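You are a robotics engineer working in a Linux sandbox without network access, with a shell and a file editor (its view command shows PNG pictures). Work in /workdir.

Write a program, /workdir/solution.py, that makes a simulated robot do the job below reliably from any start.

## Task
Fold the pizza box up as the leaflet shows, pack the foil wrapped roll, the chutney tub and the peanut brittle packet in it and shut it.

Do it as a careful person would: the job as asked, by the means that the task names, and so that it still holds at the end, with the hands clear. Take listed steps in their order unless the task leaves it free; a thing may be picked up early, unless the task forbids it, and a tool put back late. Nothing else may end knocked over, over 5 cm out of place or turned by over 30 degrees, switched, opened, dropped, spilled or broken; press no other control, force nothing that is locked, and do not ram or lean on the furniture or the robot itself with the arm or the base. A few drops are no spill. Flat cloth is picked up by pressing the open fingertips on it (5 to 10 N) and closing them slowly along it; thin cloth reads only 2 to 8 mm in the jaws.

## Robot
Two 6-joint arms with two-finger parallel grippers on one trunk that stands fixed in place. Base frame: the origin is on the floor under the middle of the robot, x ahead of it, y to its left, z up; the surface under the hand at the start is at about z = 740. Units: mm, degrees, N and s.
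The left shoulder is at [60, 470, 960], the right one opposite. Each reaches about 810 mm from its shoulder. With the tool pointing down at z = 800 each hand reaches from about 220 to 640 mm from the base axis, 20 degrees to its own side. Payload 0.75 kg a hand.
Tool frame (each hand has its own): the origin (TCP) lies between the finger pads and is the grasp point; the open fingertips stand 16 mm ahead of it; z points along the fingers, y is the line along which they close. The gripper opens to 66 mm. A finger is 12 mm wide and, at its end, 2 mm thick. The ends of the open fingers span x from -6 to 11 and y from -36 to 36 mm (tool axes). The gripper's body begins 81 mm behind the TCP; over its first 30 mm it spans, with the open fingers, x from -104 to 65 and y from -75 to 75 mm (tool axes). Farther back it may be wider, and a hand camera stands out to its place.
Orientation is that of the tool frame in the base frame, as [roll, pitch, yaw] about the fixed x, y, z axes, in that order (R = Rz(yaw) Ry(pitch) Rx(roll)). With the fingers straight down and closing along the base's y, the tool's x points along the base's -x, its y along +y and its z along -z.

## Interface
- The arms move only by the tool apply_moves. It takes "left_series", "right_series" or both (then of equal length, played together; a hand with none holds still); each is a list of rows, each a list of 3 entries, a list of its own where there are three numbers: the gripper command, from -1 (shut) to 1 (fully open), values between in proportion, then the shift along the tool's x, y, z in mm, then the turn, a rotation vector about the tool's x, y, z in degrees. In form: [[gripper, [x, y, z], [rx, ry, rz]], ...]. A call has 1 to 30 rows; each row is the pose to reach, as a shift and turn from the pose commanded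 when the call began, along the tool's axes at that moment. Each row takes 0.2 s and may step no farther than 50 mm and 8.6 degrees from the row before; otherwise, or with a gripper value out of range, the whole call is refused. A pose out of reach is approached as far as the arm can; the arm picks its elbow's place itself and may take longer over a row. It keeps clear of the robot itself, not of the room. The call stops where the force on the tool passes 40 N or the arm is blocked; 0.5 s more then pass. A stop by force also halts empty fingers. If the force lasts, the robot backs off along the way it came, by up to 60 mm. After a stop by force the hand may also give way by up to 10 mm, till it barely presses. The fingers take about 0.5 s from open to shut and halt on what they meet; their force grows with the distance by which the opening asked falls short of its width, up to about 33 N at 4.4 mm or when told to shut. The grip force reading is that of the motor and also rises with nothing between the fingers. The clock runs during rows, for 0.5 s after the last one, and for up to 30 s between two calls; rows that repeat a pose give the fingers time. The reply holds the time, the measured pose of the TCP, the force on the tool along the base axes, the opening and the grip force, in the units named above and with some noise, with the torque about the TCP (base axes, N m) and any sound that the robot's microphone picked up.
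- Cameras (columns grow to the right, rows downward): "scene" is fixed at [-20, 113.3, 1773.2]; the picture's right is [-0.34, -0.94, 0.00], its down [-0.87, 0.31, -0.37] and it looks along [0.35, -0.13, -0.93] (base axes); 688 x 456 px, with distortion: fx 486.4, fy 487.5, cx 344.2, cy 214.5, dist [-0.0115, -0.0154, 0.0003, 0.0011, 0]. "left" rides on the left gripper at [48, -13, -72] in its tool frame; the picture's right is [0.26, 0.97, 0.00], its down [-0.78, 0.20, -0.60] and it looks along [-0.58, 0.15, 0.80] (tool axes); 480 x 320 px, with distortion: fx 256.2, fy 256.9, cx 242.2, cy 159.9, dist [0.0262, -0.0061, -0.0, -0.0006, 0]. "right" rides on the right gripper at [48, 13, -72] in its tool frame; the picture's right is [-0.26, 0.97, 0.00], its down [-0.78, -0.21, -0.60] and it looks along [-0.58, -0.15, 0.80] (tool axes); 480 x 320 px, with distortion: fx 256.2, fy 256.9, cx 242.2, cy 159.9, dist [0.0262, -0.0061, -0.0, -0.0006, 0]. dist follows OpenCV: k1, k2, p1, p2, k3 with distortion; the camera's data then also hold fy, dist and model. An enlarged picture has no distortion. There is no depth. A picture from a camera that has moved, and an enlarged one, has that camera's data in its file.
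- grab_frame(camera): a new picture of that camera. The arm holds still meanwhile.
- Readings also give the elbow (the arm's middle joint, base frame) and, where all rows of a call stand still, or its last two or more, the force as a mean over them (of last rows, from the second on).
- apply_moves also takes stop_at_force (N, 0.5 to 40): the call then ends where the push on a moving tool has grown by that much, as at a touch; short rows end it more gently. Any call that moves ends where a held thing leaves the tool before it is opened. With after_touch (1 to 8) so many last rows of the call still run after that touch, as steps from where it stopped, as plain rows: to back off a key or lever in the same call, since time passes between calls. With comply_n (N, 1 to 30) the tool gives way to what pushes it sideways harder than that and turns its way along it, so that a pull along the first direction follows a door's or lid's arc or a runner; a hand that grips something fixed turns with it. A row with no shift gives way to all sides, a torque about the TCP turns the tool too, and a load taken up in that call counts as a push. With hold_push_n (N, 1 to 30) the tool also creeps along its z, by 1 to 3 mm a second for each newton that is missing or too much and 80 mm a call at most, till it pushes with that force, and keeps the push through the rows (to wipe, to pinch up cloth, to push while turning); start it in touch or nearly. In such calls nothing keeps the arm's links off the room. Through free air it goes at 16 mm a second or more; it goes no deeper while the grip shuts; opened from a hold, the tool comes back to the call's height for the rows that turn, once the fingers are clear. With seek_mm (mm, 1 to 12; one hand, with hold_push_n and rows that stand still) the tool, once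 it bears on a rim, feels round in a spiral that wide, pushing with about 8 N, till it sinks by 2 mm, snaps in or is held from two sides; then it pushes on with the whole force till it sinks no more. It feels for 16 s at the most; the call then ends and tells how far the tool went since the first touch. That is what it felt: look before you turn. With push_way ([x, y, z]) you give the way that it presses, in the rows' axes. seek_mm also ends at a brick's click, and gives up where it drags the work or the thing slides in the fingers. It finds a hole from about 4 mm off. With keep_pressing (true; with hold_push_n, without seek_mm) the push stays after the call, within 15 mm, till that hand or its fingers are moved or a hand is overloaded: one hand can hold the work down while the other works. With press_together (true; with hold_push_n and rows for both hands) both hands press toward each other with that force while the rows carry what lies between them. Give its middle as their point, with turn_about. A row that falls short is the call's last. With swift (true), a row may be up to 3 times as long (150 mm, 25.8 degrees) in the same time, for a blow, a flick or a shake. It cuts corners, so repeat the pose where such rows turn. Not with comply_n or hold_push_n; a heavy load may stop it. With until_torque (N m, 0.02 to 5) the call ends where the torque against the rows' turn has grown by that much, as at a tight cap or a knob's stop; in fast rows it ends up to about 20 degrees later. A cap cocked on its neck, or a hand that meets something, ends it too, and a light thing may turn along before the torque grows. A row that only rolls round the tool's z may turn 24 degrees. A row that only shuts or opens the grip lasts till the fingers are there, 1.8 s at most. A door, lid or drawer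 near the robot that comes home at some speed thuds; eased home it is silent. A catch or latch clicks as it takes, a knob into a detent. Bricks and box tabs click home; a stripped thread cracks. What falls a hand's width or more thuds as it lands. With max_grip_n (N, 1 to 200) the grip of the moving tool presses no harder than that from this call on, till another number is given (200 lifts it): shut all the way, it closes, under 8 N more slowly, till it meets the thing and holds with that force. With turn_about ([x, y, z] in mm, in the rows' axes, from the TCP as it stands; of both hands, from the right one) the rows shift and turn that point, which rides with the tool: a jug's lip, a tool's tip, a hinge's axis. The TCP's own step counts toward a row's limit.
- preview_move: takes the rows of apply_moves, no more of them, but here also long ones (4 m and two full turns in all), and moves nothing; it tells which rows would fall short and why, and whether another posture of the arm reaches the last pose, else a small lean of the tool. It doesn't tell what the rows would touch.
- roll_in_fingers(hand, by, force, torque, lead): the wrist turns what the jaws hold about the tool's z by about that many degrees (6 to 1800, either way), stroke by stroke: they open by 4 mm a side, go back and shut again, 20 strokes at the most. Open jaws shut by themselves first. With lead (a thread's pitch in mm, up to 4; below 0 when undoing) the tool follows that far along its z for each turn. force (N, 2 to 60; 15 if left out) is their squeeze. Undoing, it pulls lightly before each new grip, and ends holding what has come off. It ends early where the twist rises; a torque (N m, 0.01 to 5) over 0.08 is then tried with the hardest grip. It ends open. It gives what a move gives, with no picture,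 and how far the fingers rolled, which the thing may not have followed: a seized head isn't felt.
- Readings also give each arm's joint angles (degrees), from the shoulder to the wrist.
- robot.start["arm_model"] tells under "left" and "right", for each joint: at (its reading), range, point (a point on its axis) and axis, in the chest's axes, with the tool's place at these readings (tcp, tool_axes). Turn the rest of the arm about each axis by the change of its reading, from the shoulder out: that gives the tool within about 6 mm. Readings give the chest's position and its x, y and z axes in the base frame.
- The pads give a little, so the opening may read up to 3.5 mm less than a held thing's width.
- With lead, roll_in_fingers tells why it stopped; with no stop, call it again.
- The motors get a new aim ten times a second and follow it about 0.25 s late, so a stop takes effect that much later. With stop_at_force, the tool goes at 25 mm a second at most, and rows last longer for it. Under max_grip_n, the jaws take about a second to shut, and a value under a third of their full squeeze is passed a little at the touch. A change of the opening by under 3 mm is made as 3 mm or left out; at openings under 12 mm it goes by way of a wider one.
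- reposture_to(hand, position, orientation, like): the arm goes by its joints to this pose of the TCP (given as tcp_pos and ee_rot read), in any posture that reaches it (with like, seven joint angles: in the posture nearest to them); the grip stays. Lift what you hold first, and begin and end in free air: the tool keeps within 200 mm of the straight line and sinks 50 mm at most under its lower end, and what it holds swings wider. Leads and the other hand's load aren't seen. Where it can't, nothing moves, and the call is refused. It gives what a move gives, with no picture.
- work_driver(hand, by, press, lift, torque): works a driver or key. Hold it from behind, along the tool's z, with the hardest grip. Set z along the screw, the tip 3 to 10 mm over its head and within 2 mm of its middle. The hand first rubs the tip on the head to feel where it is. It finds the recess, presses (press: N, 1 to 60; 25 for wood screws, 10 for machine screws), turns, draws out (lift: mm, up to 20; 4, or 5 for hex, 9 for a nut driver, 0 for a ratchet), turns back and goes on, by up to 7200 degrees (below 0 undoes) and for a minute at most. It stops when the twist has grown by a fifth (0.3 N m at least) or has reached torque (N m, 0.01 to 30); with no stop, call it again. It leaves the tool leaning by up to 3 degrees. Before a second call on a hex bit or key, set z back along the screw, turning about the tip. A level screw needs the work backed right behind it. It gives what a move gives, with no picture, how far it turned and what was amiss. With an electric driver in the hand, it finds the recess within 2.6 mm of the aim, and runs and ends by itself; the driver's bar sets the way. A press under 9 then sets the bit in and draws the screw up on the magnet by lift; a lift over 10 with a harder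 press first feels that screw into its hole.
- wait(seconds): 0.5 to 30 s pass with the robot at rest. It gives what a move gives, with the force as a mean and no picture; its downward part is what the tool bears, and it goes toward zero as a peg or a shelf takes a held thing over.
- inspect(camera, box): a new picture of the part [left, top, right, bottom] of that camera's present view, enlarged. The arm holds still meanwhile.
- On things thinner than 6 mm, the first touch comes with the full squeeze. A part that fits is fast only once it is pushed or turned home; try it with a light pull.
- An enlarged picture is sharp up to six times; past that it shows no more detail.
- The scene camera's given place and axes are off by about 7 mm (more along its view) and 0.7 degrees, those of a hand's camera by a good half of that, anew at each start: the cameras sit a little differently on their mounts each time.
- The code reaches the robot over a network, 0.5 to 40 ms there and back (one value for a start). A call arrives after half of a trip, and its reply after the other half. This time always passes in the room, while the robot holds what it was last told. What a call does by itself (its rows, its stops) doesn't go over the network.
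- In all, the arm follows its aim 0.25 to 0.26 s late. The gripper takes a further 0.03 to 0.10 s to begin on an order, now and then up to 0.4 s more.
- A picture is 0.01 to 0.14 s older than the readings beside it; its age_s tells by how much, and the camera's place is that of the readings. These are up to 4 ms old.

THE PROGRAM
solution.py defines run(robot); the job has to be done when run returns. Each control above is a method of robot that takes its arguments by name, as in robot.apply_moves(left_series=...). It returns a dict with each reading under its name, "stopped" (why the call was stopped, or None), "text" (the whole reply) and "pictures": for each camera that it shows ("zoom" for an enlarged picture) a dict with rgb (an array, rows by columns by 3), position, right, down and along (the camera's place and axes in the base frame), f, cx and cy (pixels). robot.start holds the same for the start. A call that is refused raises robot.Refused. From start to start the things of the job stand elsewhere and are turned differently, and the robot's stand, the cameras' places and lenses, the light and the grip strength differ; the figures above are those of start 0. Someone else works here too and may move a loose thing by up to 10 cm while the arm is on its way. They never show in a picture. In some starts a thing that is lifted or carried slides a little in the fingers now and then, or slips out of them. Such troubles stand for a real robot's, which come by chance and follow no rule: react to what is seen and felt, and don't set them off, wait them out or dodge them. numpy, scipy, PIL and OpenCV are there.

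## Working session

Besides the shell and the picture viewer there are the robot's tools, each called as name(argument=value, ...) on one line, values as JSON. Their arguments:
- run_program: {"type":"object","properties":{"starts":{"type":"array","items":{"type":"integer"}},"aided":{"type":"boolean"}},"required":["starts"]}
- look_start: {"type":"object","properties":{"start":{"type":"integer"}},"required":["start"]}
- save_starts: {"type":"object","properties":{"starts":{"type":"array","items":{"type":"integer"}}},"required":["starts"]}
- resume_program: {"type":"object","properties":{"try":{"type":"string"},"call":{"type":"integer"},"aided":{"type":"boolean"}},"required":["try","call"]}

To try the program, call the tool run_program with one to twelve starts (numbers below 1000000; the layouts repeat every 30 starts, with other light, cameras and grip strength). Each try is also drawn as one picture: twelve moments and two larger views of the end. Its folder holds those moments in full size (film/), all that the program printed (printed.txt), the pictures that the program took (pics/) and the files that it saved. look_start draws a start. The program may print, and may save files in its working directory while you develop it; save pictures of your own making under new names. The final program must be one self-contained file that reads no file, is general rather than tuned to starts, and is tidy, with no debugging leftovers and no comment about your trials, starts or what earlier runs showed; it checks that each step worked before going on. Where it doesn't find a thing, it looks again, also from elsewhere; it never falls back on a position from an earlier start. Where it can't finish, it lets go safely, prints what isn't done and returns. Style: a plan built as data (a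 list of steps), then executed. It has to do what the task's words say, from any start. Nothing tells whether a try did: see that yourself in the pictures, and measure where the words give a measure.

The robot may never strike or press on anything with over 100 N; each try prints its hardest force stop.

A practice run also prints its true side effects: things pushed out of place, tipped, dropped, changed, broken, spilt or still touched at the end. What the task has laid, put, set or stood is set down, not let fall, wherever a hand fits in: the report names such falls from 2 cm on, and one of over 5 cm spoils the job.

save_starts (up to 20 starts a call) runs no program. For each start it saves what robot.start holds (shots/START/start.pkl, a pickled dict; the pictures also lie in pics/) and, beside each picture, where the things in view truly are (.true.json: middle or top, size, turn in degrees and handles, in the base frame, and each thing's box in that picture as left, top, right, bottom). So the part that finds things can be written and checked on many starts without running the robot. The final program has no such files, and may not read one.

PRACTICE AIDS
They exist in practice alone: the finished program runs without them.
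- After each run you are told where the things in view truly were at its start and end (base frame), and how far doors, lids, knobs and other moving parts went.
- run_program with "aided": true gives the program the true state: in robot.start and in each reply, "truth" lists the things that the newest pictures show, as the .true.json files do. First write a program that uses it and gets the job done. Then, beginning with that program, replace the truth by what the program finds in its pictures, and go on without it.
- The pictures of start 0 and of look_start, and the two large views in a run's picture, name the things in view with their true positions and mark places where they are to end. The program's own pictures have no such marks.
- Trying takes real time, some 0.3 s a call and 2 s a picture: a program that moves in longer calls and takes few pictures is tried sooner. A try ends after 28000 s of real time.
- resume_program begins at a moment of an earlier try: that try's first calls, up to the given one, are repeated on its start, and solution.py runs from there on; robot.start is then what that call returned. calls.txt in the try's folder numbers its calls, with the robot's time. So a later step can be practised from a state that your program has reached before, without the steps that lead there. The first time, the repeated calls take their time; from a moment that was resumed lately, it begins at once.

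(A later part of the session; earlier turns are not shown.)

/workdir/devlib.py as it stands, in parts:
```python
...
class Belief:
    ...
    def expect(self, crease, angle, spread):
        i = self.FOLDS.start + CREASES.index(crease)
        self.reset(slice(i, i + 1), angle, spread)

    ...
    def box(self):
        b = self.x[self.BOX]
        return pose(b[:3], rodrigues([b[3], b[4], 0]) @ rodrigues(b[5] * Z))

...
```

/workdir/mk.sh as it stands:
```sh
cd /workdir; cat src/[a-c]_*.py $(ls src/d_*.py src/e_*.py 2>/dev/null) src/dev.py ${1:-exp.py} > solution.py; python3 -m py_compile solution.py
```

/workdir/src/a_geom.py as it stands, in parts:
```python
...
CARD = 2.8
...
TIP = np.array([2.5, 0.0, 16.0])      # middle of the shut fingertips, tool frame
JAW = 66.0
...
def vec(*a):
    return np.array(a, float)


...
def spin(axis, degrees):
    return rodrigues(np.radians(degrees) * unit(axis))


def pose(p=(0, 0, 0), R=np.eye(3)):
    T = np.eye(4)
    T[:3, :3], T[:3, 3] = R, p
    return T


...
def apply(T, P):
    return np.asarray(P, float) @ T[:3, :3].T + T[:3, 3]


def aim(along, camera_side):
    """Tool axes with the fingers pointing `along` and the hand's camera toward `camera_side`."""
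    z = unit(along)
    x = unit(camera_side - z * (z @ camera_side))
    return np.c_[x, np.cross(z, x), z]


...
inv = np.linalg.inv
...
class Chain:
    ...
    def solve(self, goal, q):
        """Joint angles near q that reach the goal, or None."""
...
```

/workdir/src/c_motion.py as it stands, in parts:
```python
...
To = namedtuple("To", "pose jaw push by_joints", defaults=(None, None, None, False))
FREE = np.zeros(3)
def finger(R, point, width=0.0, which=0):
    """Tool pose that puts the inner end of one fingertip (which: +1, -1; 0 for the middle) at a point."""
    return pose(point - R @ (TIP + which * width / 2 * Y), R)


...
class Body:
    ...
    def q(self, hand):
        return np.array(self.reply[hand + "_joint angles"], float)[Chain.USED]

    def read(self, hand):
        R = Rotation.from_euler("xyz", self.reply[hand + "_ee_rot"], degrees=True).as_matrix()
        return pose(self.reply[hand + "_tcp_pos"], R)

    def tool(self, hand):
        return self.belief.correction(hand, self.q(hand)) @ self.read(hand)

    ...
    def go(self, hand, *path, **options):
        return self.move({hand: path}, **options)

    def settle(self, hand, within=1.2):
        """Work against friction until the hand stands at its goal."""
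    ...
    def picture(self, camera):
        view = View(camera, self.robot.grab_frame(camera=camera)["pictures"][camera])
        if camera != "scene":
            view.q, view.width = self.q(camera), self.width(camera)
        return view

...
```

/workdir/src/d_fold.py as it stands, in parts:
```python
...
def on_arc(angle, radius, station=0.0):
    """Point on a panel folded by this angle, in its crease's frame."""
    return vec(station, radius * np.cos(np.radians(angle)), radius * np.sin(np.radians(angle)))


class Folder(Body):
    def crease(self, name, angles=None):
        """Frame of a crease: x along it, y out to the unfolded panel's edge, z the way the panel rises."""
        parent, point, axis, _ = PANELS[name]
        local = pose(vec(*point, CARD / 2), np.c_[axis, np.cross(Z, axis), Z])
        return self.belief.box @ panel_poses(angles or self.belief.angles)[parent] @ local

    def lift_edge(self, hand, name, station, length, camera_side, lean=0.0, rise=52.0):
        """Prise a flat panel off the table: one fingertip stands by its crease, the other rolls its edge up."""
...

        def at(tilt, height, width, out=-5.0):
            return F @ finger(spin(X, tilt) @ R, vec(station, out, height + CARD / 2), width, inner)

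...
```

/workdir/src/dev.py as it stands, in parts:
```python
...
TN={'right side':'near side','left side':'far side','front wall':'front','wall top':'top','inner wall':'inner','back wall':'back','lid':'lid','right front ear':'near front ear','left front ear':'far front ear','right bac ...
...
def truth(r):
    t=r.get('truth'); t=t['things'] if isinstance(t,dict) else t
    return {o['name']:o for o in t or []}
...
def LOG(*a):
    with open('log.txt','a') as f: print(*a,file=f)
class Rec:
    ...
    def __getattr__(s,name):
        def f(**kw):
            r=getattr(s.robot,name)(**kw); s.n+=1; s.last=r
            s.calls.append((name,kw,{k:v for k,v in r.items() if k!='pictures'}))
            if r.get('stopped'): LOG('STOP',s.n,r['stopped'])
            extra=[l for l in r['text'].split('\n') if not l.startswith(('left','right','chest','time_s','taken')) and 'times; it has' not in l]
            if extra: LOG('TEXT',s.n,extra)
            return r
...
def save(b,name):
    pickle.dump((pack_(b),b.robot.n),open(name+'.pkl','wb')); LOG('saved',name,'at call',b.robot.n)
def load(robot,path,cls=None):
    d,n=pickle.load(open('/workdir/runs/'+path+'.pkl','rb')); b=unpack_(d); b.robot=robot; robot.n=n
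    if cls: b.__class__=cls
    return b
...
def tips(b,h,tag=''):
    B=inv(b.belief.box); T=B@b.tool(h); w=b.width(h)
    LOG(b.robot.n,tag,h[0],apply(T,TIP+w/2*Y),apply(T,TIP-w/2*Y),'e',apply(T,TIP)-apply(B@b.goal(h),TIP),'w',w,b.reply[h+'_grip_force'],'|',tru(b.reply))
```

```bash
cd /workdir && python3 - <<'E'
s=open('src/d_fold.py').read()
a=s.index('        def at(tilt, height')
s=s[:a]+'''        def at(tilt, out, height=0.0):
            """The inner fingertip `out` from the crease, the outer one on the panel's edge."""
            span = np.hypot(length * np.cos(np.radians(tilt)) - out, length * np.sin(np.radians(tilt)))
            return F @ finger(spin(X, tilt) @ R, vec(station, out, height + CARD / 2), span, inner), span

        def slant():
            return np.degrees(np.arcsin(-inner * self.tool(hand)[2, 1]))

        level, out = -2.2, -10.0
        over = pose(F[:3, 1] * 2.5)
        self.go(hand, To(over @ at(level, out, 70)[0], JAW, by_joints=True), To(over @ at(level, out, 8)[0]))
        self.settle(hand)
        self.go(hand, To(over @ at(level, out)[0]), To(push=-7 * Z), pace=6)
        tips(self, hand, 'touch')
        self.go(hand, To(*at(level, out)), To(), To(push=-18 * Z - 3 * F[:3, 1]), pace=6)
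        tips(self, hand, 'press')
        for _ in range(3):
            if abs(slant() + 2.2) < 0.35:
                break
            level -= slant() + 2.2
            self.go(hand, To(at(level, out)[0]))
            tips(self, hand, 'tilt')
        for tilt, out in ((level, -8), (12, -6), (24, -4), (36, -2), (rise, 0)):
            T, span = at(tilt, out)
            self.go(hand, To(T, span - 3), pace=6)
            tips(self, hand, tilt)
        self.go(hand, To(push=FREE), To(at(rise, -5, 4)[0], JAW), To(), To(at(rise, -25, 40)[0]), To(at(0, -10, 70)[0]))
        tips(self, hand, 'off')

    def hold(self, hand, spot, lean=35.0, opening=40.0, force=16.0):
        """Press the box onto the table with both fingertips."""
        side = Y if hand == "left" else -Y
        R = aim(-Z - side * np.tan(np.radians(lean)), side)
        B = self.belief.box
        self.go(hand, To(B @ finger(R, vec(*spot, 90)), opening, by_joints=True), To(B @ finger(R, vec(*spot, 12))))
        self.go(hand, To(B @ finger(R, vec(*spot, 5))), To(push=-force * Z), pace=6)
        tips(self, hand, 'hold')

    def sweep(self, hand, name, station, length, start, end, camera_side, lean=0.0):
        """Fold a raised panel on with the inner face of one finger."""
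        F = self.crease(name)
        R = spin(Y, lean) @ aim(-Z, X * np.sign(F[:3, 0] @ camera_side))
        outer = np.sign(R[1, 1])

        def at(angle, out=0.0, up=0.0):
            edge = on_arc(angle, length, station)
            tip = on_arc(angle, length - 14, station) if angle > 90 else edge - Z * np.clip(edge[2] - 4, 0, 14)
            return F @ finger(R, tip + on_arc(angle - 90, CARD / 2) + vec(0, out, up), JAW, outer)

        self.go(hand, To(at(start, 7, 70), JAW, by_joints=True), To(at(start, 7)))
        tips(self, hand, 'by')
        for angles in np.array_split(np.arange(end, start, -5)[::-1], 4):
            self.go(hand, *[To(at(angle)) for angle in angles], pace=8)
            tips(self, hand, angles[-1])
        self.go(hand, To(at(end - 40, 8)), To(at(end - 40, 8, 70)))
        tips(self, hand, 'off')
'''
open('src/d_fold.py','w').write(s)
E
cat >> src/dev.py <<'E'
def sync(b):
    T=truth(b.reply); bel=b.belief
    if 'pizza box' in T:
        o=T['pizza box']; off=getattr(b,'off',None); x=np.r_[o['centre'][:2],np.radians(o['yaw']%360-180)]
        if off is None: b.off=off=bel.x[[42,43,47]]-x
        bel.x[[42,43,47]]=x+off
    for k,v in TN.items():
        if 'pizza box '+k in T: bel.expect(v,T['pizza box '+k]['now'],1)
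E
cat > exp.py <<'E'
def main(robot):
    b=load(robot,'015_start28/cal'); bel=b.belief; sync(b)
    b.lift_edge('right','far side',40,50.5,-Y); sync(b)
    b.lift_edge('right','near side',-20,50.5,-Y); sync(b)
    save(b,'lifted')
    b.go('right',To(bel.box@pose((0,-150,120),aim(-Z,-Y))))
    b.hold('left',(0,45)); sync(b)
    b.sweep('right','far side',50,50.5,bel.angles['far side'],90,-Y); sync(b)
    b.sweep('right','far side',50,50.5,bel.angles['far side'],117,-Y); sync(b)
    b.sweep('right','near side',-50,50.5,bel.angles['near side'],117,-Y); sync(b)
    b.picture('left'); b.picture('right'); b.picture('scene'); tips(b,'right')
    save(b,'sides')
E
sh mk.sh
```

```text
(no output)
```

resume_program(try="015_start28", call=21, aided=true)

```text
start 28: the program ran to its end; ended at 117 s after 46 calls; force stops 0; side effects: snack box is still touched; picture: runs/017_start28/film.png
truly, at the start (base frame, mm): pizza box middle [367.0, -97.0, 741.0], turned -177.0 degrees; foil wrapped roll middle [512.0, 101.0, 752.0], turned -179.0 degrees; pizza box inside top [367.0, -99.0, 743.0], turned -177.0 degrees; chutney tub middle [312.0, 158.0, 752.0], turned 116.0 degrees; peanut brittle packet middle [435.0, 197.0, 749.0], turned -162.0 degrees; pizza box right side middle [260.0, -103.0, 741.0], turned to -0.0 degrees (shut 90.0, open 0.0); pizza box back wall middle [374.0, -209.0, 741.0], turned to -0.0 degrees (shut 90.0, open 0.0); pizza box right back ear middle [267.0, -215.0, 741.0], turned to 0.0 degrees (shut 90.0, open 0.0); pizza box front wall middle [361.0, 15.0, 741.0], turned to -0.0 degrees (shut 90.0, open 0.0); pizza box left side middle [474.0, -91.0, 741.0], turned to -0.0 degrees (shut 90.0, open 0.0); pizza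 box right front ear middle [254.0, 9.0, 741.0], turned to -0.0 degrees (shut 90.0, open 0.0); pizza box wall top middle [359.0, 44.0, 741.0], turned to -0.0 degrees (shut 90.0, open 0.0); pizza box left back ear middle [480.0, -202.0, 741.0], turned to 0.0 degrees (shut 90.0, open 0.0); pizza box inner wall middle [357.0, 73.0, 741.0], turned to -0.0 degrees (shut 90.0, open 0.0); pizza box lid middle [380.0, -316.0, 741.0], turned to 0.0 degrees (shut 90.0, open 0.0); pizza box left front ear middle [467.0, 22.0, 741.0], turned to -0.0 degrees (shut 90.0, open 0.0)
truly, at the end (base frame, mm): pizza box middle [369.0, -93.0, 741.0], turned -177.0 degrees; foil wrapped roll middle [512.0, 101.0, 752.0], turned -179.0 degrees; pizza box inside top [369.0, -94.0, 743.0], turned -177.0 degrees; chutney tub middle [312.0, 158.0, 752.0], turned 116.0 degrees; peanut brittle packet middle [435.0, 197.0, 749.0], turned -162.0 degrees; pizza box front wall middle [363.0, 19.0, 742.0], turned to 0.2 degrees (shut 90.0, open 0.0); pizza box wall top middle [361.0, 48.0, 742.0], turned to -0.0 degrees (shut 90.0, open 0.0); pizza box right side middle [262.0, -99.0, 742.0], turned to 0.3 degrees (shut 90.0, open 0.0); pizza box inner wall middle [360.0, 77.0, 742.0], turned to -0.0 degrees (shut 90.0, open 0.0); pizza box right front ear middle [256.0, 14.0, 742.0], turned to 0.3 degrees (shut 90.0, open 0.0); pizza box left side middle [476.0, -87.0, 742.0], turned to 0.1 degrees (shut 90.0, open 0.0); pizza box left front ear middle [470.0, 25.0, 742.0], turned to 0.3 degrees (shut 90.0, open 0.0); pizza box right back ear middle [268.0, -210.0, 742.0], turned to 0.3 degrees (shut 90.0, open 0.0); pizza box back wall middle [375.0, -205.0, 741.0], turned to 0.0 degrees (shut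 90.0, open 0.0); pizza box left back ear middle [482.0, -198.0, 742.0], turned to 0.3 degrees (shut 90.0, open 0.0); pizza box right lid wing middle [284.0, -320.0, 742.0], turned to 0.0 degrees (shut 90.0, open 0.0)
truly, parts that move: pizza box right side turns from 90 (shut) to 0 (open) degrees: -0 at the start, -0 to 0.3 on the way, 0.3 at the end; pizza box back wall turns from 90 (shut) to 0 (open) degrees: -0 at the start, -0 to 0.1 on the way, 0 at the end; pizza box right back ear turns from 90 (shut) to 0 (open) degrees: 0 at the start, 0 to 0.3 on the way, 0.3 at the end; pizza box front wall turns from 90 (shut) to 0 (open) degrees: -0 at the start, -0 to 0.3 on the way, 0.2 at the end; pizza box left side turns from 90 (shut) to 0 (open) degrees: -0 at the start, -0 to 0.2 on the way, 0.1 at the end; pizza box right front ear turns from 90 (shut) to 0 (open) degrees: -0 at the start, -0 to 0.3 on the way, 0.3 at the end; pizza box wall top turns from 90 (shut) to 0 (open) degrees: -0 at the start, -0 to -0 on the way, -0 at the end; pizza box left back ear turns from 90 (shut) to 0 (open) degrees: 0 at the start, 0 to 0.3 on the way, 0.3 at the end
```

```bash
cd /workdir && cat runs/017_start28/log.txt
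```

```text
25 touch r [ 69.5 -41.1   1.7] [135.3 -41.2  -0.6] e [-1.8 -1.2 -1.1] w 65.9 0.0 | box [367, -97, 741] 3 t0 
26 press r [ 70.1 -41.6   1.6] [131.4 -42.   -0.5] e [-1.  -1.8 -1.1] w 61.3 2.0 | box [366, -97, 741] 3 t0 
27 -2.2 r [ 71.9 -41.7   1.5] [129.4 -42.1  -0.8] e [-2.1 -1.9 -1.4] w 57.5 7.1 | box [364, -97, 741] 3 t0 
28 12 r [ 73.5 -42.    1.9] [125.7 -42.2  12.5] e [-3.5 -2.1 -1.5] w 53.3 0.2 | box [363, -97, 741] 3 t0 
29 24 r [ 74.1 -42.    1.9] [120.2 -41.9  21.7] e [-5.1 -1.9 -2. ] w 50.2 0.0 | box [364, -97, 741] 3 t0 
30 36 r [ 74.8 -41.8   2.6] [115.4 -41.7  31.3] e [-5.5 -1.7 -1.2] w 49.8 0.0 | box [364, -97, 741] 3 t0 
31 52.0 r [ 77.4 -40.    3.4] [105.9 -39.9  39. ] e [-5.4  0.  -1.5] w 45.6 0.1 | box [366, -95, 741] 3 t0 
32 off r [ 67.3 -42.4  74.4] [133.2 -42.2  75.1] e [-1.5 -2.3  1.9] w 65.9 0.0 | box [364, -96, 741] 3 t0 
36 touch r [-136.6  -17.4    0.9] [-70.7 -17.4   3.4] e [0.6 2.7 0.5] w 65.9 0.0 | box [364, -96, 741] 3 t0 
37 press r [-131.4  -20.5   -1. ] [-70.6 -20.6   1.3] e [ 0.7 -0.5 -1.5] w 60.9 0.1 | box [364, -96, 741] 3 t0 
38 -2.2 r [-130.2  -20.4   -0.9] [-72.  -20.4   1.2] e [ 1.6 -0.4 -1.5] w 58.2 7.8 | box [365, -96, 741] 3 t0 
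39 12 r [-127.7  -20.5   12.6] [-75.7 -20.5   1.9] e [ 1.4 -0.5 -1.4] w 53.1 0.0 | box [365, -96, 741] 3 t0 
40 24 r [-123.1  -21.4   22.7] [-77.4 -21.2   2.5] e [ 2.  -1.3 -1.2] w 50.0 0.0 | box [364, -96, 741] 3 t0 
41 36 r [-117.5  -20.9   31.6] [-77.1 -21.2   2.8] e [ 3.3 -1.  -0.9] w 49.6 0.0 | box [364, -96, 741] 3 t0 
42 52.0 r [-107.   -21.4   39.1] [-78.1 -21.5   3.2] e [ 4.5 -1.4 -1.5] w 46.0 0.2 | box [364, -96, 741] 3 t0 
43 off r [-136.   -18.1   74.8] [-70.1 -18.2  74.5] e [-1.3  1.8  1.8] w 65.9 0.1 | box [367, -94, 741] 3 t0 
saved lifted at call 43
46 hold l [17.  41.6  5. ] [-23.1  42.    5. ] e [-3.1 -3.2  0. ] w 40.1 0.7 | box [368, -95, 741] 3 t0 
47 by r [ 72.3 -50.1   1.7] [138.2 -50.4   1.8] e [-0.8 -0.3  1.7] w 65.9 0.1 | box [367, -95, 741] 3 t0 
48 25.0 r [ 61.3 -49.    7.6] [127.2 -49.2   7.6] e [-0.6  0.9  0.1] w 65.9 0.2 | box [367, -95, 741] 3 t0 
49 50.0 r [ 51.4 -48.9  26.1] [117.3 -49.2  26.3] e [2.4 1.  1.1] w 65.9 0.3 | box [367, -95, 741] 3 t0 
50 70.0 r [ 34.5 -47.8  36. ] [100.4 -47.9  35.9] e [0.3 2.2 1.6] w 65.9 0.2 | box [367, -95, 741] 3 t0 
51 90.0 r [ 18.8 -49.   39.7] [ 84.7 -49.1  39.7] e [1.9 1.  1.8] w 65.9 0.1 | box [367, -95, 741] 3 t0 
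52 off r [ 58.3 -50.4  95.1] [124.2 -50.5  94.9] e [ 1.2 -0.5 -0.2] w 65.9 0.0 | box [367, -95, 741] 3 t0 
53 by r [ 72.8 -48.5   3.1] [138.7 -48.6   3.3] e [-0.2  1.5  3.1] w 65.9 0.1 | box [367, -94, 741] 3 t0 
54 27.0 r [ 62.  -48.   10.9] [127.9 -48.1  10.9] e [0.8 2.  1.8] w 65.9 0.0 | box [367, -94, 741] 3 t0 
55 57.0 r [ 45.3 -48.8  30.2] [111.2 -48.8  30.1] e [1.1 1.2 1.2] w 65.9 0.0 | box [367, -94, 741] 3 t0 
56 87.0 r [ 20.  -48.6  39.7] [ 85.9 -48.6  39.7] e [0.4 1.4 2. ] w 65.9 0.1 | box [367, -94, 741] 3 t0 
57 117.0 r [  6.9 -50.3  37.7] [ 72.7 -53.1  38.2] e [ 6.6 -1.7  3.4] w 65.9 0.1 | box [367, -94, 741] 3 t0 
58 off r [ 35.8 -51.2 109.6] [101.7 -51.1 109.7] e [-0.5 -1.2  3.4] w 65.9 0.1 | box [367, -94, 741] 3 t0 
59 by r [-138.8  -49.3    3.4] [-72.9 -49.3   3.6] e [0.2 0.7 3.2] w 65.9 0.0 | box [367, -94, 741] 3 t0 
60 27.0 r [-127.8  -50.6   11. ] [-61.9 -50.5  11. ] e [-0.7 -0.6  1.9] w 65.9 0.1 | box [367, -94, 741] 3 t0 
61 57.0 r [-111.   -51.    29.7] [-45.1 -51.   29.6] e [-0.9 -1.   0.6] w 65.9 0.0 | box [367, -94, 741] 3 t0 
62 87.0 r [-84.9 -51.1  39.3] [-19.  -51.2  39.2] e [ 0.6 -1.1  1.5] w 65.9 0.0 | box [367, -94, 741] 3 t0 
63 117.0 r [-74.  -46.3  37.1] [ -8.2 -42.9  36.9] e [-7.9  5.4  2.5] w 65.9 0.0 | box [369, -93, 741] 3 t0 
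64 off r [-102.6  -49.3  105.5] [-36.7 -49.8 105.4] e [-0.4  0.5 -0.8] w 65.9 0.0 | box [369, -93, 741] 3 t0 
67  r [-104.7  -50.2  105.5] [-38.8 -50.6 105.4] e [-0.4  0.5 -0.8] w 65.9 0.0 | box [369, -93, 741] 3 t0 
saved sides at call 67
```

```bash
cd /workdir && cat > exp.py <<'E'
def main(robot):
    b=load(robot,'015_start28/cal'); bel=b.belief; B=bel.box; R=aim(-Z,-Y); h='right'
    P=lambda x,z,t=0: B@finger(spin(Y,t)@R,vec(x,-40,z))
    b.go(h,To(P(0,60),by_joints=True),To(P(0,10))); b.settle(h); b.go(h,To(P(0,2)))
    for N,ws in ((10,(60,54,48)),(20,(42,36,30,36,42))):
        b.go(h,To(push=-N*Z),pace=6); tips(b,h,N); LOG(b.reply['right_contact_force'])
        for w in ws: b.go(h,To(jaw=w)); tips(b,h,w)
    b.go(h,To(push=FREE),To(P(0,30),66),To(P(107,30)),To(P(107,10))); b.settle(h)
    b.go(h,To(P(107,1,2.0)),To(push=-18*Z),pace=6); tips(b,h,'x')
    for w in range(62,36,-3): b.go(h,To(jaw=w)); tips(b,h,w)
    b.go(h,To(push=FREE),To(P(107,30),66))
    v=robot.inspect(camera='right',box=[140,100,340,260])
E
sh mk.sh
```

```text
(no output)
```

resume_program(try="015_start28", call=21, aided=true)

```text
start 28: the program ran to its end; ended at 74 s after 32 calls; force stops 0; side effects: none; picture: runs/018_start28/film.png
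truly, at the start (base frame, mm): pizza box middle [367.0, -97.0, 741.0], turned -177.0 degrees; foil wrapped roll middle [512.0, 101.0, 752.0], turned -179.0 degrees; pizza box inside top [367.0, -99.0, 743.0], turned -177.0 degrees; chutney tub middle [312.0, 158.0, 752.0], turned 116.0 degrees; peanut brittle packet middle [435.0, 197.0, 749.0], turned -162.0 degrees; pizza box right side middle [260.0, -103.0, 741.0], turned to -0.0 degrees (shut 90.0, open 0.0); pizza box back wall middle [374.0, -209.0, 741.0], turned to -0.0 degrees (shut 90.0, open 0.0); pizza box right back ear middle [267.0, -215.0, 741.0], turned to 0.0 degrees (shut 90.0, open 0.0); pizza box front wall middle [361.0, 15.0, 741.0], turned to -0.0 degrees (shut 90.0, open 0.0); pizza box left side middle [474.0, -91.0, 741.0], turned to -0.0 degrees (shut 90.0, open 0.0); pizza box right front ear middle [254.0, 9.0, 741.0], turned to -0.0 degrees (shut 90.0, open 0.0); pizza box wall top middle [359.0, 44.0, 741.0], turned to -0.0 degrees (shut 90.0, open 0.0); pizza box left back ear middle [480.0, -202.0, 741.0], turned to 0.0 degrees (shut 90.0, open 0.0); pizza box inner wall middle [357.0, 73.0, 741.0], turned to -0.0 degrees (shut 90.0, open 0.0); pizza box lid middle [380.0, -316.0, 741.0], turned to 0.0 degrees (shut 90.0, open 0.0); pizza box left front ear middle [467.0, 22.0, 741.0], turned to -0.0 degrees (shut 90.0, open 0.0)
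truly, at the end (base frame, mm): pizza box middle [361.0, -97.0, 741.0], turned -177.0 degrees; foil wrapped roll middle [512.0, 101.0, 752.0], turned -179.0 degrees; pizza box inside top [361.0, -99.0, 743.0], turned -177.0 degrees; chutney tub middle [312.0, 158.0, 752.0], turned 116.0 degrees; peanut brittle packet middle [435.0, 197.0, 749.0], turned -162.0 degrees; pizza box left side middle [468.0, -92.0, 742.0], turned to 1.1 degrees (shut 90.0, open 0.0); pizza box left back ear middle [474.0, -204.0, 742.0], turned to 0.7 degrees (shut 90.0, open 0.0); pizza box back wall middle [367.0, -210.0, 742.0], turned to 0.1 degrees (shut 90.0, open 0.0); pizza box left front ear middle [462.0, 20.0, 742.0], turned to 0.4 degrees (shut 90.0, open 0.0); pizza box front wall middle [355.0, 15.0, 742.0], turned to 0.4 degrees (shut 90.0, open 0.0); pizza box left lid wing middle [469.0, -315.0, 742.0], turned to 0.0 degrees (shut 90.0, open 0.0); pizza box wall top middle [354.0, 44.0, 742.0], turned to -0.1 degrees (shut 90.0, open 0.0); pizza box lid middle [372.0, -316.0, 742.0], turned to -0.1 degrees (shut 90.0, open 0.0); pizza box right side middle [254.0, -103.0, 742.0], turned to 0.1 degrees (shut 90.0, open 0.0); pizza box inner wall middle [352.0, 72.0, 742.0], turned to -0.0 degrees (shut 90.0, open 0.0); pizza box right back ear middle [260.0, -215.0, 742.0], turned to 0.3 degrees (shut 90.0, open 0.0)
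truly, parts that move: pizza box right side turns from 90 (shut) to 0 (open) degrees: -0 at the start, -0 to 0.1 on the way, 0.1 at the end; pizza box back wall turns from 90 (shut) to 0 (open) degrees: -0 at the start, -0 to 0.2 on the way, 0.1 at the end; pizza box right back ear turns from 90 (shut) to 0 (open) degrees: 0 at the start, 0 to 0.3 on the way, 0.3 at the end; pizza box front wall turns from 90 (shut) to 0 (open) degrees: -0 at the start, -0 to 0.5 on the way, 0.4 at the end; pizza box left side turns from 90 (shut) to 0 (open) degrees: -0 at the start, -0 to 1.6 on the way, 1.1 at the end; pizza box right front ear turns from 90 (shut) to 0 (open) degrees: -0 at the start, -0 to -0 on the way, 0 at the end; pizza box wall top turns from 90 (shut) to 0 (open) degrees: -0 at the start, -0.1 to -0 on the way, -0.1 at the end; pizza box left back ear turns from 90 (shut) to 0 (open) degrees: 0 at the start, 0 to 0.7 on the way, 0.7 at the end
```

```bash
cd /workdir && cat runs/018_start28/log.txt; ls runs/018_start28/pics | tail -2
```

```text
28 10 r [-33.6 -38.1   1.7] [ 32.3 -37.8   1.8] e [-0.7  2.  -0.2] w 65.9 0.0 | box [367, -97, 741] 3 t0 
[-1.2, -1.9, 6.7]
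29 60 r [-31.7 -37.8   1.7] [ 28.6 -37.5   1.7] e [-1.6  2.4 -0.3] w 60.3 1.0 | box [369, -96, 741] 3 t0 
30 54 r [-29.4 -37.4   1.8] [ 25.  -37.2   1.8] e [-2.2  2.7 -0.2] w 54.4 0.3 | box [371, -96, 741] 3 t0 
31 48 r [-26.2 -37.5   1.9] [ 22.3 -37.1   1.8] e [-1.9  2.7 -0.1] w 48.5 0.8 | box [371, -96, 741] 3 t0 
32 20 r [-26.  -37.5   1.8] [ 22.3 -37.1   1.7] e [-1.8  2.7 -0.2] w 48.3 0.1 | box [371, -96, 741] 3 t0 
[-7.0, -6.8, 12.1]
33 42 r [-22.  -37.7   1.8] [ 20.6 -37.4   1.7] e [-0.7  2.4 -0.2] w 42.6 0.2 | box [370, -96, 741] 3 t0 
34 36 r [-18.4 -37.8   1.8] [ 17.9 -37.7   1.8] e [-0.2  2.3 -0.2] w 36.3 2.9 | box [369, -96, 741] 3 t0 
35 30 r [-15.8 -37.5   1.7] [ 15.5 -37.4   1.6] e [-0.1  2.5 -0.3] w 31.3 2.7 | box [370, -96, 741] 3 t0 
36 36 r [-17.7 -37.5   1.8] [ 18.  -37.3   1.7] e [ 0.1  2.6 -0.2] w 35.7 0.0 | box [370, -96, 741] 3 t0 
37 42 r [-20.7 -37.5   1.8] [ 20.9 -37.2   1.7] e [ 0.1  2.6 -0.2] w 41.6 0.0 | box [370, -96, 741] 3 t0 
42 x r [ 72.9 -38.2   1.5] [138.4 -38.   -1.2] e [-1.4  1.9 -0.8] w 65.5 0.0 | box [370, -96, 741] 3 t0 
43 62 r [ 73.5 -38.1   1.6] [136.5 -37.9  -1. ] e [-2.   2.  -0.7] w 63.0 4.6 | box [371, -96, 741] 3 t0 
44 59 r [ 74.  -38.3   1.7] [136.1 -37.9  -1.1] e [-1.9  1.9 -0.7] w 62.2 9.3 | box [371, -96, 741] 3 t0 
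45 56 r [ 76.  -38.4   1.6] [135.  -38.1  -0.9] e [-1.5  1.8 -0.6] w 59.0 9.4 | box [369, -96, 741] 3 t0 
46 53 r [ 78.5 -38.5   1.7] [134.3 -38.2  -0.6] e [-0.6  1.7 -0.4] w 55.9 8.4 | box [369, -96, 741] 3 t0 fs=1
47 50 r [ 80.5 -38.8   1.7] [132.8 -38.5  -0.3] e [-0.4  1.4 -0.3] w 52.3 8.1 | box [367, -96, 741] 3 t0 fs=1
48 47 r [ 81.5 -39.4   1.5] [131.6 -39.2  -0.5] e [-0.4  0.7 -0.5] w 50.2 9.3 | box [366, -97, 741] 3 t0 fs=1
49 44 r [ 83.2 -39.6   1.5] [130.1 -39.4  -0.5] e [-0.3  0.5 -0.5] w 47.0 9.9 | box [365, -97, 741] 3 t0 fs=1
50 41 r [ 84.8 -39.7   1.5] [129.2 -39.5  -0.3] e [-0.   0.4 -0.4] w 44.5 11.0 | box [364, -97, 741] 3 t0 fs=2
51 38 r [ 86.1 -39.7   1.6] [127.8 -39.6  -0.1] e [-0.   0.3 -0.2] w 41.8 10.9 | box [363, -97, 741] 3 t0 fs=2 fbe=1
066_zoom.json
066_zoom.png
```

```bash
cd /workdir && cat > exp.py <<'E'
def main(robot):
    b=load(robot,'015_start28/cal'); bel=b.belief; B=bel.box; D=[]
    for h,p,R in (('right',(60,-60),aim(-Z,-Y)),('right',(-60,-200),aim(-Z+.5*X,-Y)),('left',(0,50),aim(-Z-.7*Y,Y))):
        P=lambda z: B@finger(R,vec(*p,z))
        b.go(h,To(P(60),0,by_joints=True),To(P(10)),To(P(3)))
        for F in ((0,0,-10),(0,0,-20),(0,0,-30),(0,0,-40),(8,0,-40),(-8,0,-40),(0,0,-40),(0,8,-40),(0,-8,-40),(0,0,-40),(0,0,-30),(0,0,-20),(0,0,-10)):
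            b.go(h,To(push=vec(*F)),To(),To(),pace=6); a=b.arms[h]; e=a.chain.solve(a.sent,b.q(h))-b.q(h)
            LOG(h[0],F,b.reply[h+'_contact_force'],b.reply[h+'_wrist_torque'],np.round(e*10).astype(int),apply(inv(B)@b.tool(h),TIP))
            D.append((h,F,b.reply[h+'_contact_force'],b.reply[h+'_wrist_torque'],e,b.q(h),a.way.copy()))
        b.go(h,To(push=FREE),To(P(120)))
        if p[1]==-200: b.go(h,To(B@pose((0,-250,200),R)))
    pickle.dump(D,open('D.pkl','wb'))
E
sh mk.sh
```

```text
(no output)
```

resume_program(try="015_start28", call=21)

```text
start 28: the program ran to its end; ended at 120 s after 46 calls; force stops 9, the hardest at 43 N; side effects: none; picture: runs/019_start28/film.png
truly, at the start (base frame, mm): pizza box middle [367.0, -97.0, 741.0], turned -177.0 degrees; foil wrapped roll middle [512.0, 101.0, 752.0], turned -179.0 degrees; pizza box inside top [367.0, -99.0, 743.0], turned -177.0 degrees; chutney tub middle [312.0, 158.0, 752.0], turned 116.0 degrees; peanut brittle packet middle [435.0, 197.0, 749.0], turned -162.0 degrees; pizza box right side middle [260.0, -103.0, 741.0], turned to -0.0 degrees (shut 90.0, open 0.0); pizza box back wall middle [374.0, -209.0, 741.0], turned to -0.0 degrees (shut 90.0, open 0.0); pizza box right back ear middle [267.0, -215.0, 741.0], turned to 0.0 degrees (shut 90.0, open 0.0); pizza box front wall middle [361.0, 15.0, 741.0], turned to -0.0 degrees (shut 90.0, open 0.0); pizza box left side middle [474.0, -91.0, 741.0], turned to -0.0 degrees (shut 90.0, open 0.0); pizza box right front ear middle [254.0, 9.0, 741.0], turned to -0.0 degrees (shut 90.0, open 0.0); pizza box wall top middle [359.0, 44.0, 741.0], turned to -0.0 degrees (shut 90.0, open 0.0); pizza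 box left back ear middle [480.0, -202.0, 741.0], turned to 0.0 degrees (shut 90.0, open 0.0); pizza box inner wall middle [357.0, 73.0, 741.0], turned to -0.0 degrees (shut 90.0, open 0.0); pizza box lid middle [380.0, -316.0, 741.0], turned to 0.0 degrees (shut 90.0, open 0.0); pizza box left front ear middle [467.0, 22.0, 741.0], turned to -0.0 degrees (shut 90.0, open 0.0)
truly, at the end (base frame, mm): pizza box middle [375.0, -97.0, 742.0], turned -176.0 degrees; foil wrapped roll middle [512.0, 101.0, 752.0], turned -179.0 degrees; pizza box inside top [375.0, -99.0, 743.0], turned -176.0 degrees; chutney tub middle [312.0, 158.0, 752.0], turned 116.0 degrees; peanut brittle packet middle [435.0, 197.0, 749.0], turned -162.0 degrees; pizza box front wall middle [368.0, 15.0, 742.0], turned to 0.2 degrees (shut 90.0, open 0.0); pizza box wall top middle [366.0, 44.0, 742.0], turned to 0.0 degrees (shut 90.0, open 0.0); pizza box inner wall middle [365.0, 72.0, 742.0], turned to 0.0 degrees (shut 90.0, open 0.0); pizza box right front ear middle [261.0, 8.0, 742.0], turned to 0.2 degrees (shut 90.0, open 0.0); pizza box right side middle [268.0, -104.0, 742.0], turned to 0.1 degrees (shut 90.0, open 0.0); pizza box left front ear middle [475.0, 22.0, 742.0], turned to 0.1 degrees (shut 90.0, open 0.0); pizza box left side middle [482.0, -91.0, 742.0], turned to 0.4 degrees (shut 90.0, open 0.0); pizza box lid middle [389.0, -316.0, 741.0], turned to 0.0 degrees (shut 90.0, open 0.0); pizza box lid flap middle [395.0, -418.0, 742.0], turned to 0.2 degrees (shut 90.0, open 0.0); pizza box back wall middle [382.0, -209.0, 742.0], turned to -0.0 degrees (shut 90.0, open 0.0); pizza box right lid wing middle [292.0, -325.0, 742.0], turned to 0.8 degrees (shut 90.0,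 open 0.0)
truly, parts that move: pizza box right side turns from 90 (shut) to 0 (open) degrees: -0 at the start, -0 to 0.1 on the way, 0.1 at the end; pizza box back wall turns from 90 (shut) to 0 (open) degrees: -0 at the start, -0.2 to 0.2 on the way, -0 at the end; pizza box right back ear turns from 90 (shut) to 0 (open) degrees: 0 at the start, 0 to 0.4 on the way, 0.4 at the end; pizza box front wall turns from 90 (shut) to 0 (open) degrees: -0 at the start, -0 to 0.2 on the way, 0.2 at the end; pizza box left side turns from 90 (shut) to 0 (open) degrees: -0 at the start, -0 to 0.5 on the way, 0.4 at the end; pizza box right front ear turns from 90 (shut) to 0 (open) degrees: -0 at the start, -0 to 0.2 on the way, 0.2 at the end; pizza box wall top turns from 90 (shut) to 0 (open) degrees: -0 at the start, -0 to -0 on the way, 0 at the end; pizza box left back ear turns from 90 (shut) to 0 (open) degrees: 0 at the start, 0 to 0.7 on the way, 0.7 at the end
```

```bash
cd /workdir && cat runs/019_start28/log.txt
```

```text
r (0, 0, -10) [-3.3, -2.4, 10.4] [-0.08, 0.07, -0.04] [-1 -3  4  1 -1  1] [ 60.  -58.8   1.8]
r (0, 0, -20) [1.9, 2.1, 16.5] [-0.34, 0.18, 0.0] [-1  4  7  1 -1  1] [ 60.1 -58.8   1.7]
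r (0, 0, -30) [3.6, 2.6, 28.3] [-0.37, 0.22, 0.01] [ 0 16 11  1  0  2] [ 60.2 -58.9   1.6]
STOP 26 stopped in row 4 (right hand): the force on the tool passed its limit at 43 N (the readings are from after the stop); the commanded pose is now the measured one
TEXT 26 ['stops so far: 1, the hardest at 43 N', 'stopped in row 4 (right hand): the force on the tool passed its limit at 43 N (the readings are from after the stop); the commanded pose is now the measured one']
r (0, 0, -40) [-1.8, -0.3, 0.0] [0.15, -0.21, 0.0] [  0 -11  -3   0   0   0] [ 60.6 -58.8   1.7]
TEXT 27 ['stops so far: 1, the hardest at 43 N']
r (8, 0, -40) [-3.4, -0.1, 37.4] [-0.3, 0.24, -0.05] [-7 27  8  0 -3 -4] [ 61.6 -58.8   1.4]
STOP 28 stopped in row 4 (right hand): the force on the tool passed its limit at 42 N (the readings are from after the stop); the commanded pose is now the measured one
TEXT 28 ['stops so far: 2, the hardest at 43 N', 'stopped in row 4 (right hand): the force on the tool passed its limit at 42 N (the readings are from after the stop); the commanded pose is now the measured one']
r (-8, 0, -40) [-1.6, 0.3, 2.0] [0.09, -0.25, 0.01] [  0 -11  -3   0   0   0] [ 61.1 -58.6   1.7]
TEXT 29 ['stops so far: 2, the hardest at 43 N']
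r (0, 0, -40) [1.5, 1.0, 39.5] [-0.35, 0.18, 0.02] [-1 30 12  3  1 -3] [ 61.6 -59.    1.4]
STOP 30 stopped in row 1 (right hand): the force on the tool passed its limit at 40 N (the readings are from after the stop); the commanded pose is now the measured one
TEXT 30 ['stops so far: 3, the hardest at 43 N', 'stopped in row 1 (right hand): the force on the tool passed its limit at 40 N (the readings are from after the stop); the commanded pose is now the measured one']
r (0, 8, -40) [-2.8, -1.5, 1.9] [0.15, -0.24, 0.03] [  0 -11  -3   0   0   0] [ 61.2 -58.6   1.7]
STOP 31 stopped in row 9 (right hand): the force on the tool passed its limit at 40 N (the readings are from after the stop); the commanded pose is now the measured one
TEXT 31 ['stops so far: 4, the hardest at 43 N', 'stopped in row 9 (right hand): the force on the tool passed its limit at 40 N (the readings are from after the stop); the commanded pose is now the measured one']
r (0, -8, -40) [-2.6, -0.9, 2.8] [0.19, -0.25, 0.02] [  0 -11  -3   0   0   0] [ 61.1 -58.6   1.7]
STOP 32 stopped in row 9 (right hand): the force on the tool passed its limit at 40 N (the readings are from after the stop); the commanded pose is now the measured one
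TEXT 32 ['stops so far: 5, the hardest at 43 N', 'stopped in row 9 (right hand): the force on the tool passed its limit at 40 N (the readings are from after the stop); the commanded pose is now the measured one']
r (0, 0, -40) [-1.7, -1.5, 2.1] [0.12, -0.29, 0.01] [  0 -11  -3   0   0   0] [ 61.2 -58.6   1.6]
TEXT 33 ['stops so far: 5, the hardest at 43 N']
r (0, 0, -30) [-0.2, 0.4, 31.8] [-0.31, 0.25, -0.06] [ 0 18  9  3  1 -1] [ 61.5 -58.8   1.4]
TEXT 34 ['stops so far: 5, the hardest at 43 N']
r (0, 0, -20) [-6.8, -6.0, 13.3] [0.13, -0.32, 0.05] [ 0  0  0  1  1 -1] [ 61.3 -58.6   1.6]
TEXT 35 ['stops so far: 5, the hardest at 43 N']
r (0, 0, -10) [4.5, 4.5, 7.5] [-0.28, 0.23, -0.02] [ 0 -8 -3  0  3  0] [ 61.8 -58.4   1.6]
TEXT 36 ['stops so far: 5, the hardest at 43 N']
TEXT 37 ['stops so far: 5, the hardest at 43 N']
TEXT 38 ['stops so far: 5, the hardest at 43 N']
r (0, 0, -10) [-6.3, -3.4, 17.4] [-0.25, -0.24, -0.2] [  3  -1   0  17  -5 -13] [ -59.6 -201.2    2.7]
TEXT 39 ['stops so far: 5, the hardest at 43 N']
r (0, 0, -20) [-0.3, -4.1, 15.4] [0.05, 0.05, 0.2] [ 2  5  3 12 -8 -6] [ -59.8 -201.2    2.6]
TEXT 40 ['stops so far: 5, the hardest at 43 N']
r (0, 0, -30) [-0.6, -4.6, 25.3] [0.0, -0.04, 0.16] [  3  12   6  17 -11  -9] [ -59.6 -201.3    2.4]
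TEXT 41 ['stops so far: 5, the hardest at 43 N']
r (0, 0, -40) [-0.8, -3.5, 31.9] [-0.12, -0.24, -0.1] [  3  19   8  17 -13  -8] [ -59.6 -201.4    2.3]
TEXT 42 ['stops so far: 5, the hardest at 43 N']
r (8, 0, -40) [-10.2, -7.5, 27.5] [0.05, 0.28, -0.03] [-2  6 -1 10 -6 -5] [ -59.3 -201.1    2.4]
TEXT 43 ['stops so far: 5, the hardest at 43 N']
r (-8, 0, -40) [1.8, -3.6, 32.3] [-0.25, -0.61, -0.04] [  5  21  14   9 -18   3] [ -59.7 -201.6    2.2]
TEXT 44 ['stops so far: 5, the hardest at 43 N']
r (0, 0, -40) [-8.0, -5.9, 22.6] [-0.24, -0.3, 0.04] [ 1  9 -1 15 -9 -8] [ -59.7 -201.2    2.2]
TEXT 45 ['stops so far: 5, the hardest at 43 N']
r (0, 8, -40) [-5.2, -9.7, 18.1] [-0.31, -0.37, 0.07] [  8   2  -2   2 -14   1] [ -59.6 -201.1    2.5]
TEXT 46 ['stops so far: 5, the hardest at 43 N']
r (0, -8, -40) [-1.1, -2.7, 34.7] [0.09, 0.04, 0.21] [ -7  20  12  25 -13 -17] [ -59.5 -201.4    2.3]
TEXT 47 ['stops so far: 5, the hardest at 43 N']
r (0, 0, -40) [-12.3, -11.7, 33.0] [-0.38, -0.31, 0.01] [  2   8  -1  15 -14 -11] [ -59.6 -201.2    2.2]
TEXT 48 ['stops so far: 5, the hardest at 43 N']
r (0, 0, -30) [-6.6, -6.4, 20.5] [-0.05, 0.15, 0.07] [ 3  0 -2  8 -7 -4] [ -59.4 -201.     2.6]
TEXT 49 ['stops so far: 5, the hardest at 43 N']
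r (0, 0, -20) [-3.6, -3.0, 11.0] [-0.17, -0.09, -0.19] [ 3 -1 -1 10 -4 -9] [ -59.  -200.3    3. ]
TEXT 50 ['stops so far: 5, the hardest at 43 N']
r (0, 0, -10) [0.1, 0.1, 3.4] [-0.15, -0.17, -0.14] [  3  -5   0  10  -1 -10] [ -57.9 -199.1    3.5]
TEXT 51 ['stops so far: 5, the hardest at 43 N']
TEXT 52 ['stops so far: 5, the hardest at 43 N']
TEXT 53 ['stops so far: 5, the hardest at 43 N']
TEXT 54 ['stops so far: 5, the hardest at 43 N']
l (0, 0, -10) [2.4, -4.0, 11.3] [0.01, -0.01, -0.13] [ -4  -6  14 -19   1  15] [-2.1 42.   4.8]
TEXT 55 ['stops so far: 5, the hardest at 43 N']
l (0, 0, -20) [6.4, -8.7, 16.7] [-0.02, 0.04, -0.2] [ -4   5  19 -20   5  13] [-2.2 42.   4.7]
TEXT 56 ['stops so far: 5, the hardest at 43 N']
l (0, 0, -30) [1.7, -4.3, 28.5] [-0.11, -0.35, 0.1] [ -5  20  23 -25   9  16] [-2.4 42.   4.4]
TEXT 57 ['stops so far: 5, the hardest at 43 N']
l (0, 0, -40) [3.0, -2.8, 38.5] [-0.04, -0.15, -0.1] [ -5  35  30 -28  10  14] [-2.5 41.7  4.2]
TEXT 58 ['stops so far: 5, the hardest at 43 N']
l (8, 0, -40) [-1.7, -0.7, 27.3] [-0.05, 0.27, -0.06] [-15  17  17 -25   1  10] [-2.1 41.9  4.3]
STOP 59 stopped in row 4 (left hand): the force on the tool passed its limit at 40 N (the readings are from after the stop); the commanded pose is now the measured one
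TEXT 59 ['stops so far: 6, the hardest at 43 N', 'stopped in row 4 (left hand): the force on the tool passed its limit at 40 N (the readings are from after the stop); the commanded pose is now the measured one']
l (-8, 0, -40) [-1.8, 0.9, 1.9] [0.02, 0.1, -0.09] [  0 -12  -3   1   0   0] [-1.8 41.8  5.7]
STOP 60 stopped in row 9 (left hand): the force on the tool passed its limit at 40 N (the readings are from after the stop); the commanded pose is now the measured one
TEXT 60 ['stops so far: 7, the hardest at 43 N', 'stopped in row 9 (left hand): the force on the tool passed its limit at 40 N (the readings are from after the stop); the commanded pose is now the measured one']
l (0, 0, -40) [-1.3, 1.6, 3.1] [0.13, 0.09, -0.13] [  0 -12  -3   1   0   0] [-1.7 41.7  5.3]
STOP 61 stopped in row 9 (left hand): the force on the tool passed its limit at 40 N (the readings are from after the stop); the commanded pose is now the measured one
TEXT 61 ['stops so far: 8, the hardest at 43 N', 'stopped in row 9 (left hand): the force on the tool passed its limit at 40 N (the readings are from after the stop); the commanded pose is now the measured one']
l (0, 8, -40) [-0.3, 1.2, 3.8] [0.12, 0.15, -0.17] [  0 -12  -3   1   0   0] [-1.7 41.6  5.3]
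TEXT 62 ['stops so far: 8, the hardest at 43 N']
l (0, -8, -40) [-6.3, 10.1, 38.2] [-0.22, -0.21, 0.3] [ 5 36 17 -9  7 -3] [-1.8 41.   4.5]
STOP 63 stopped in row 3 (left hand): the force on the tool passed its limit at 40 N (the readings are from after the stop); the commanded pose is now the measured one
TEXT 63 ['stops so far: 9, the hardest at 43 N', 'stopped in row 3 (left hand): the force on the tool passed its limit at 40 N (the readings are from after the stop); the commanded pose is now the measured one']
l (0, 0, -40) [-0.7, 1.1, 3.6] [0.16, 0.16, -0.21] [  0 -12  -3   1   0   0] [-1.2 41.3  5.2]
TEXT 64 ['stops so far: 9, the hardest at 43 N']
l (0, 0, -30) [-4.4, 3.9, 28.7] [-0.15, -0.42, 0.13] [-1 25 16 -6  5 -4] [-1.7 40.8  4.3]
TEXT 65 ['stops so far: 9, the hardest at 43 N']
l (0, 0, -20) [-3.5, 5.1, 11.7] [-0.03, 0.02, 0.04] [ 0  0  1 -2  0  2] [-1.5 41.   4.8]
TEXT 66 ['stops so far: 9, the hardest at 43 N']
l (0, 0, -10) [-4.3, 4.3, 5.7] [-0.11, -0.16, 0.21] [ 0 -7  0 -2 -3  5] [-1.2 40.8  5.1]
TEXT 67 ['stops so far: 9, the hardest at 43 N']
```

```bash
cd /workdir
sed -i "s/and 'times; it has' not in l\]/and 'times; it has' not in l and not l.startswith('stop')]/" src/dev.py
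python3 - <<'E'
s=open('src/d_fold.py').read()
a=s.index('        level, out = -2.2'); e=s.index("        self.go(hand, To(push=FREE), To(at(rise, -5")
s=s[:a]+'''        level, out = -2.4, -6.0
        over = pose(F[:3, 1] * 3.5)
        self.go(hand, To(over @ at(level, out, 70)[0], length + 13, by_joints=True), To(over @ at(level, out, 8)[0]))
        self.settle(hand)
        self.go(hand, To(over @ at(level, out)[0]), To(push=-7 * Z), pace=6)
        tips(self, hand, 'touch')
        self.go(hand, To(*at(level, out)), To(), To(push=-24 * Z - 5 * F[:3, 1]), pace=6)
        tips(self, hand, 'press')
        for _ in range(3):
            if abs(slant() + 2.4) < 0.35:
                break
            level -= slant() + 2.4
            self.go(hand, To(at(level, out)[0]))
            tips(self, hand, 'tilt')
        self.go(hand, To(jaw=0), max_grip_n=10)
        tips(self, hand, 'shut')
        for tilt in (5, 12, 20, 28, 36, rise):
            self.go(hand, To(at(tilt, out)[0]), pace=6)
            tips(self, hand, tilt)
'''+s[e:]
s=s.replace("To(at(0, -10, 70)[0]))","To(at(0, -10, 70)[0]), max_grip_n=200)")
open('src/d_fold.py','w').write(s)
E
cat > exp.py <<'E'
def main(robot):
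    b=load(robot,'015_start28/cal'); bel=b.belief; sync(b)
    b.lift_edge('right','far side',40,50.5,-Y); sync(b)
    b.lift_edge('right','near side',-20,50.5,-Y); sync(b)
    save(b,'lifted')
E
sh mk.sh
```

```text
(no output)
```

resume_program(try="015_start28", call=21, aided=true)

```text
start 28: the program ran to its end; ended at 97 s after 34 calls; force stops 1, the hardest at 40 N; side effects: none; picture: runs/020_start28/film.png
truly, at the start (base frame, mm): pizza box middle [367.0, -97.0, 741.0], turned -177.0 degrees; foil wrapped roll middle [512.0, 101.0, 752.0], turned -179.0 degrees; pizza box inside top [367.0, -99.0, 743.0], turned -177.0 degrees; chutney tub middle [312.0, 158.0, 752.0], turned 116.0 degrees; peanut brittle packet middle [435.0, 197.0, 749.0], turned -162.0 degrees; pizza box right side middle [260.0, -103.0, 741.0], turned to -0.0 degrees (shut 90.0, open 0.0); pizza box back wall middle [374.0, -209.0, 741.0], turned to -0.0 degrees (shut 90.0, open 0.0); pizza box right back ear middle [267.0, -215.0, 741.0], turned to 0.0 degrees (shut 90.0, open 0.0); pizza box front wall middle [361.0, 15.0, 741.0], turned to -0.0 degrees (shut 90.0, open 0.0); pizza box left side middle [474.0, -91.0, 741.0], turned to -0.0 degrees (shut 90.0, open 0.0); pizza box right front ear middle [254.0, 9.0, 741.0], turned to -0.0 degrees (shut 90.0, open 0.0); pizza box wall top middle [359.0, 44.0, 741.0], turned to -0.0 degrees (shut 90.0, open 0.0); pizza box left back ear middle [480.0, -202.0, 741.0], turned to 0.0 degrees (shut 90.0, open 0.0); pizza box inner wall middle [357.0, 73.0, 741.0], turned to -0.0 degrees (shut 90.0, open 0.0); pizza box lid middle [380.0, -316.0, 741.0], turned to 0.0 degrees (shut 90.0, open 0.0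); pizza box left front ear middle [467.0, 22.0, 741.0], turned to -0.0 degrees (shut 90.0, open 0.0)
truly, at the end (base frame, mm): pizza box middle [369.0, -93.0, 741.0], turned -178.0 degrees; foil wrapped roll middle [512.0, 101.0, 752.0], turned -179.0 degrees; pizza box inside top [369.0, -95.0, 743.0], turned -178.0 degrees; chutney tub middle [312.0, 158.0, 752.0], turned 116.0 degrees; peanut brittle packet middle [435.0, 197.0, 749.0], turned -162.0 degrees; pizza box right side middle [264.0, -97.0, 751.0], turned to 21.9 degrees (shut 90.0, open 0.0); pizza box right back ear middle [268.0, -209.0, 751.0], turned to 0.1 degrees (shut 90.0, open 0.0); pizza box back wall middle [373.0, -206.0, 742.0], turned to 0.2 degrees (shut 90.0, open 0.0); pizza box right front ear middle [260.0, 15.0, 751.0], turned to -0.0 degrees (shut 90.0, open 0.0); pizza box front wall middle [365.0, 19.0, 742.0], turned to 0.2 degrees (shut 90.0, open 0.0); pizza box wall top middle [364.0, 48.0, 742.0], turned to -0.0 degrees (shut 90.0, open 0.0); pizza box left side middle [476.0, -89.0, 746.0], turned to 10.0 degrees (shut 90.0, open 0.0); pizza box right lid wing middle [281.0, -319.0, 742.0], turned to 0.0 degrees (shut 90.0, open 0.0); pizza box inner wall middle [362.0, 76.0, 742.0], turned to -0.0 degrees (shut 90.0, open 0.0); pizza box left back ear middle [480.0, -201.0, 746.0], turned to 0.1 degrees (shut 90.0, open 0.0); pizza box lid middle [377.0, -312.0, 742.0], turned to -0.3 degrees (shut 90.0, open 0.0)
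truly, parts that move: pizza box right side turns from 90 (shut) to 0 (open) degrees: -0 at the start, -0 to 52.6 on the way, 21.9 at the end; pizza box back wall turns from 90 (shut) to 0 (open) degrees: -0 at the start, -0 to 0.2 on the way, 0.2 at the end; pizza box right back ear turns from 90 (shut) to 0 (open) degrees: 0 at the start, 0 to 0.1 on the way, 0.1 at the end; pizza box front wall turns from 90 (shut) to 0 (open) degrees: -0 at the start, -0 to 0.2 on the way, 0.2 at the end; pizza box left side turns from 90 (shut) to 0 (open) degrees: -0 at the start, -0 to 25.6 on the way, 10 at the end; pizza box right front ear turns from 90 (shut) to 0 (open) degrees: -0 at the start, -0 to -0 on the way, -0 at the end; pizza box wall top turns from 90 (shut) to 0 (open) degrees: -0 at the start, -0 to -0 on the way, -0 at the end; pizza box left back ear turns from 90 (shut) to 0 (open) degrees: 0 at the start, 0 to 0.1 on the way, 0.1 at the end
```

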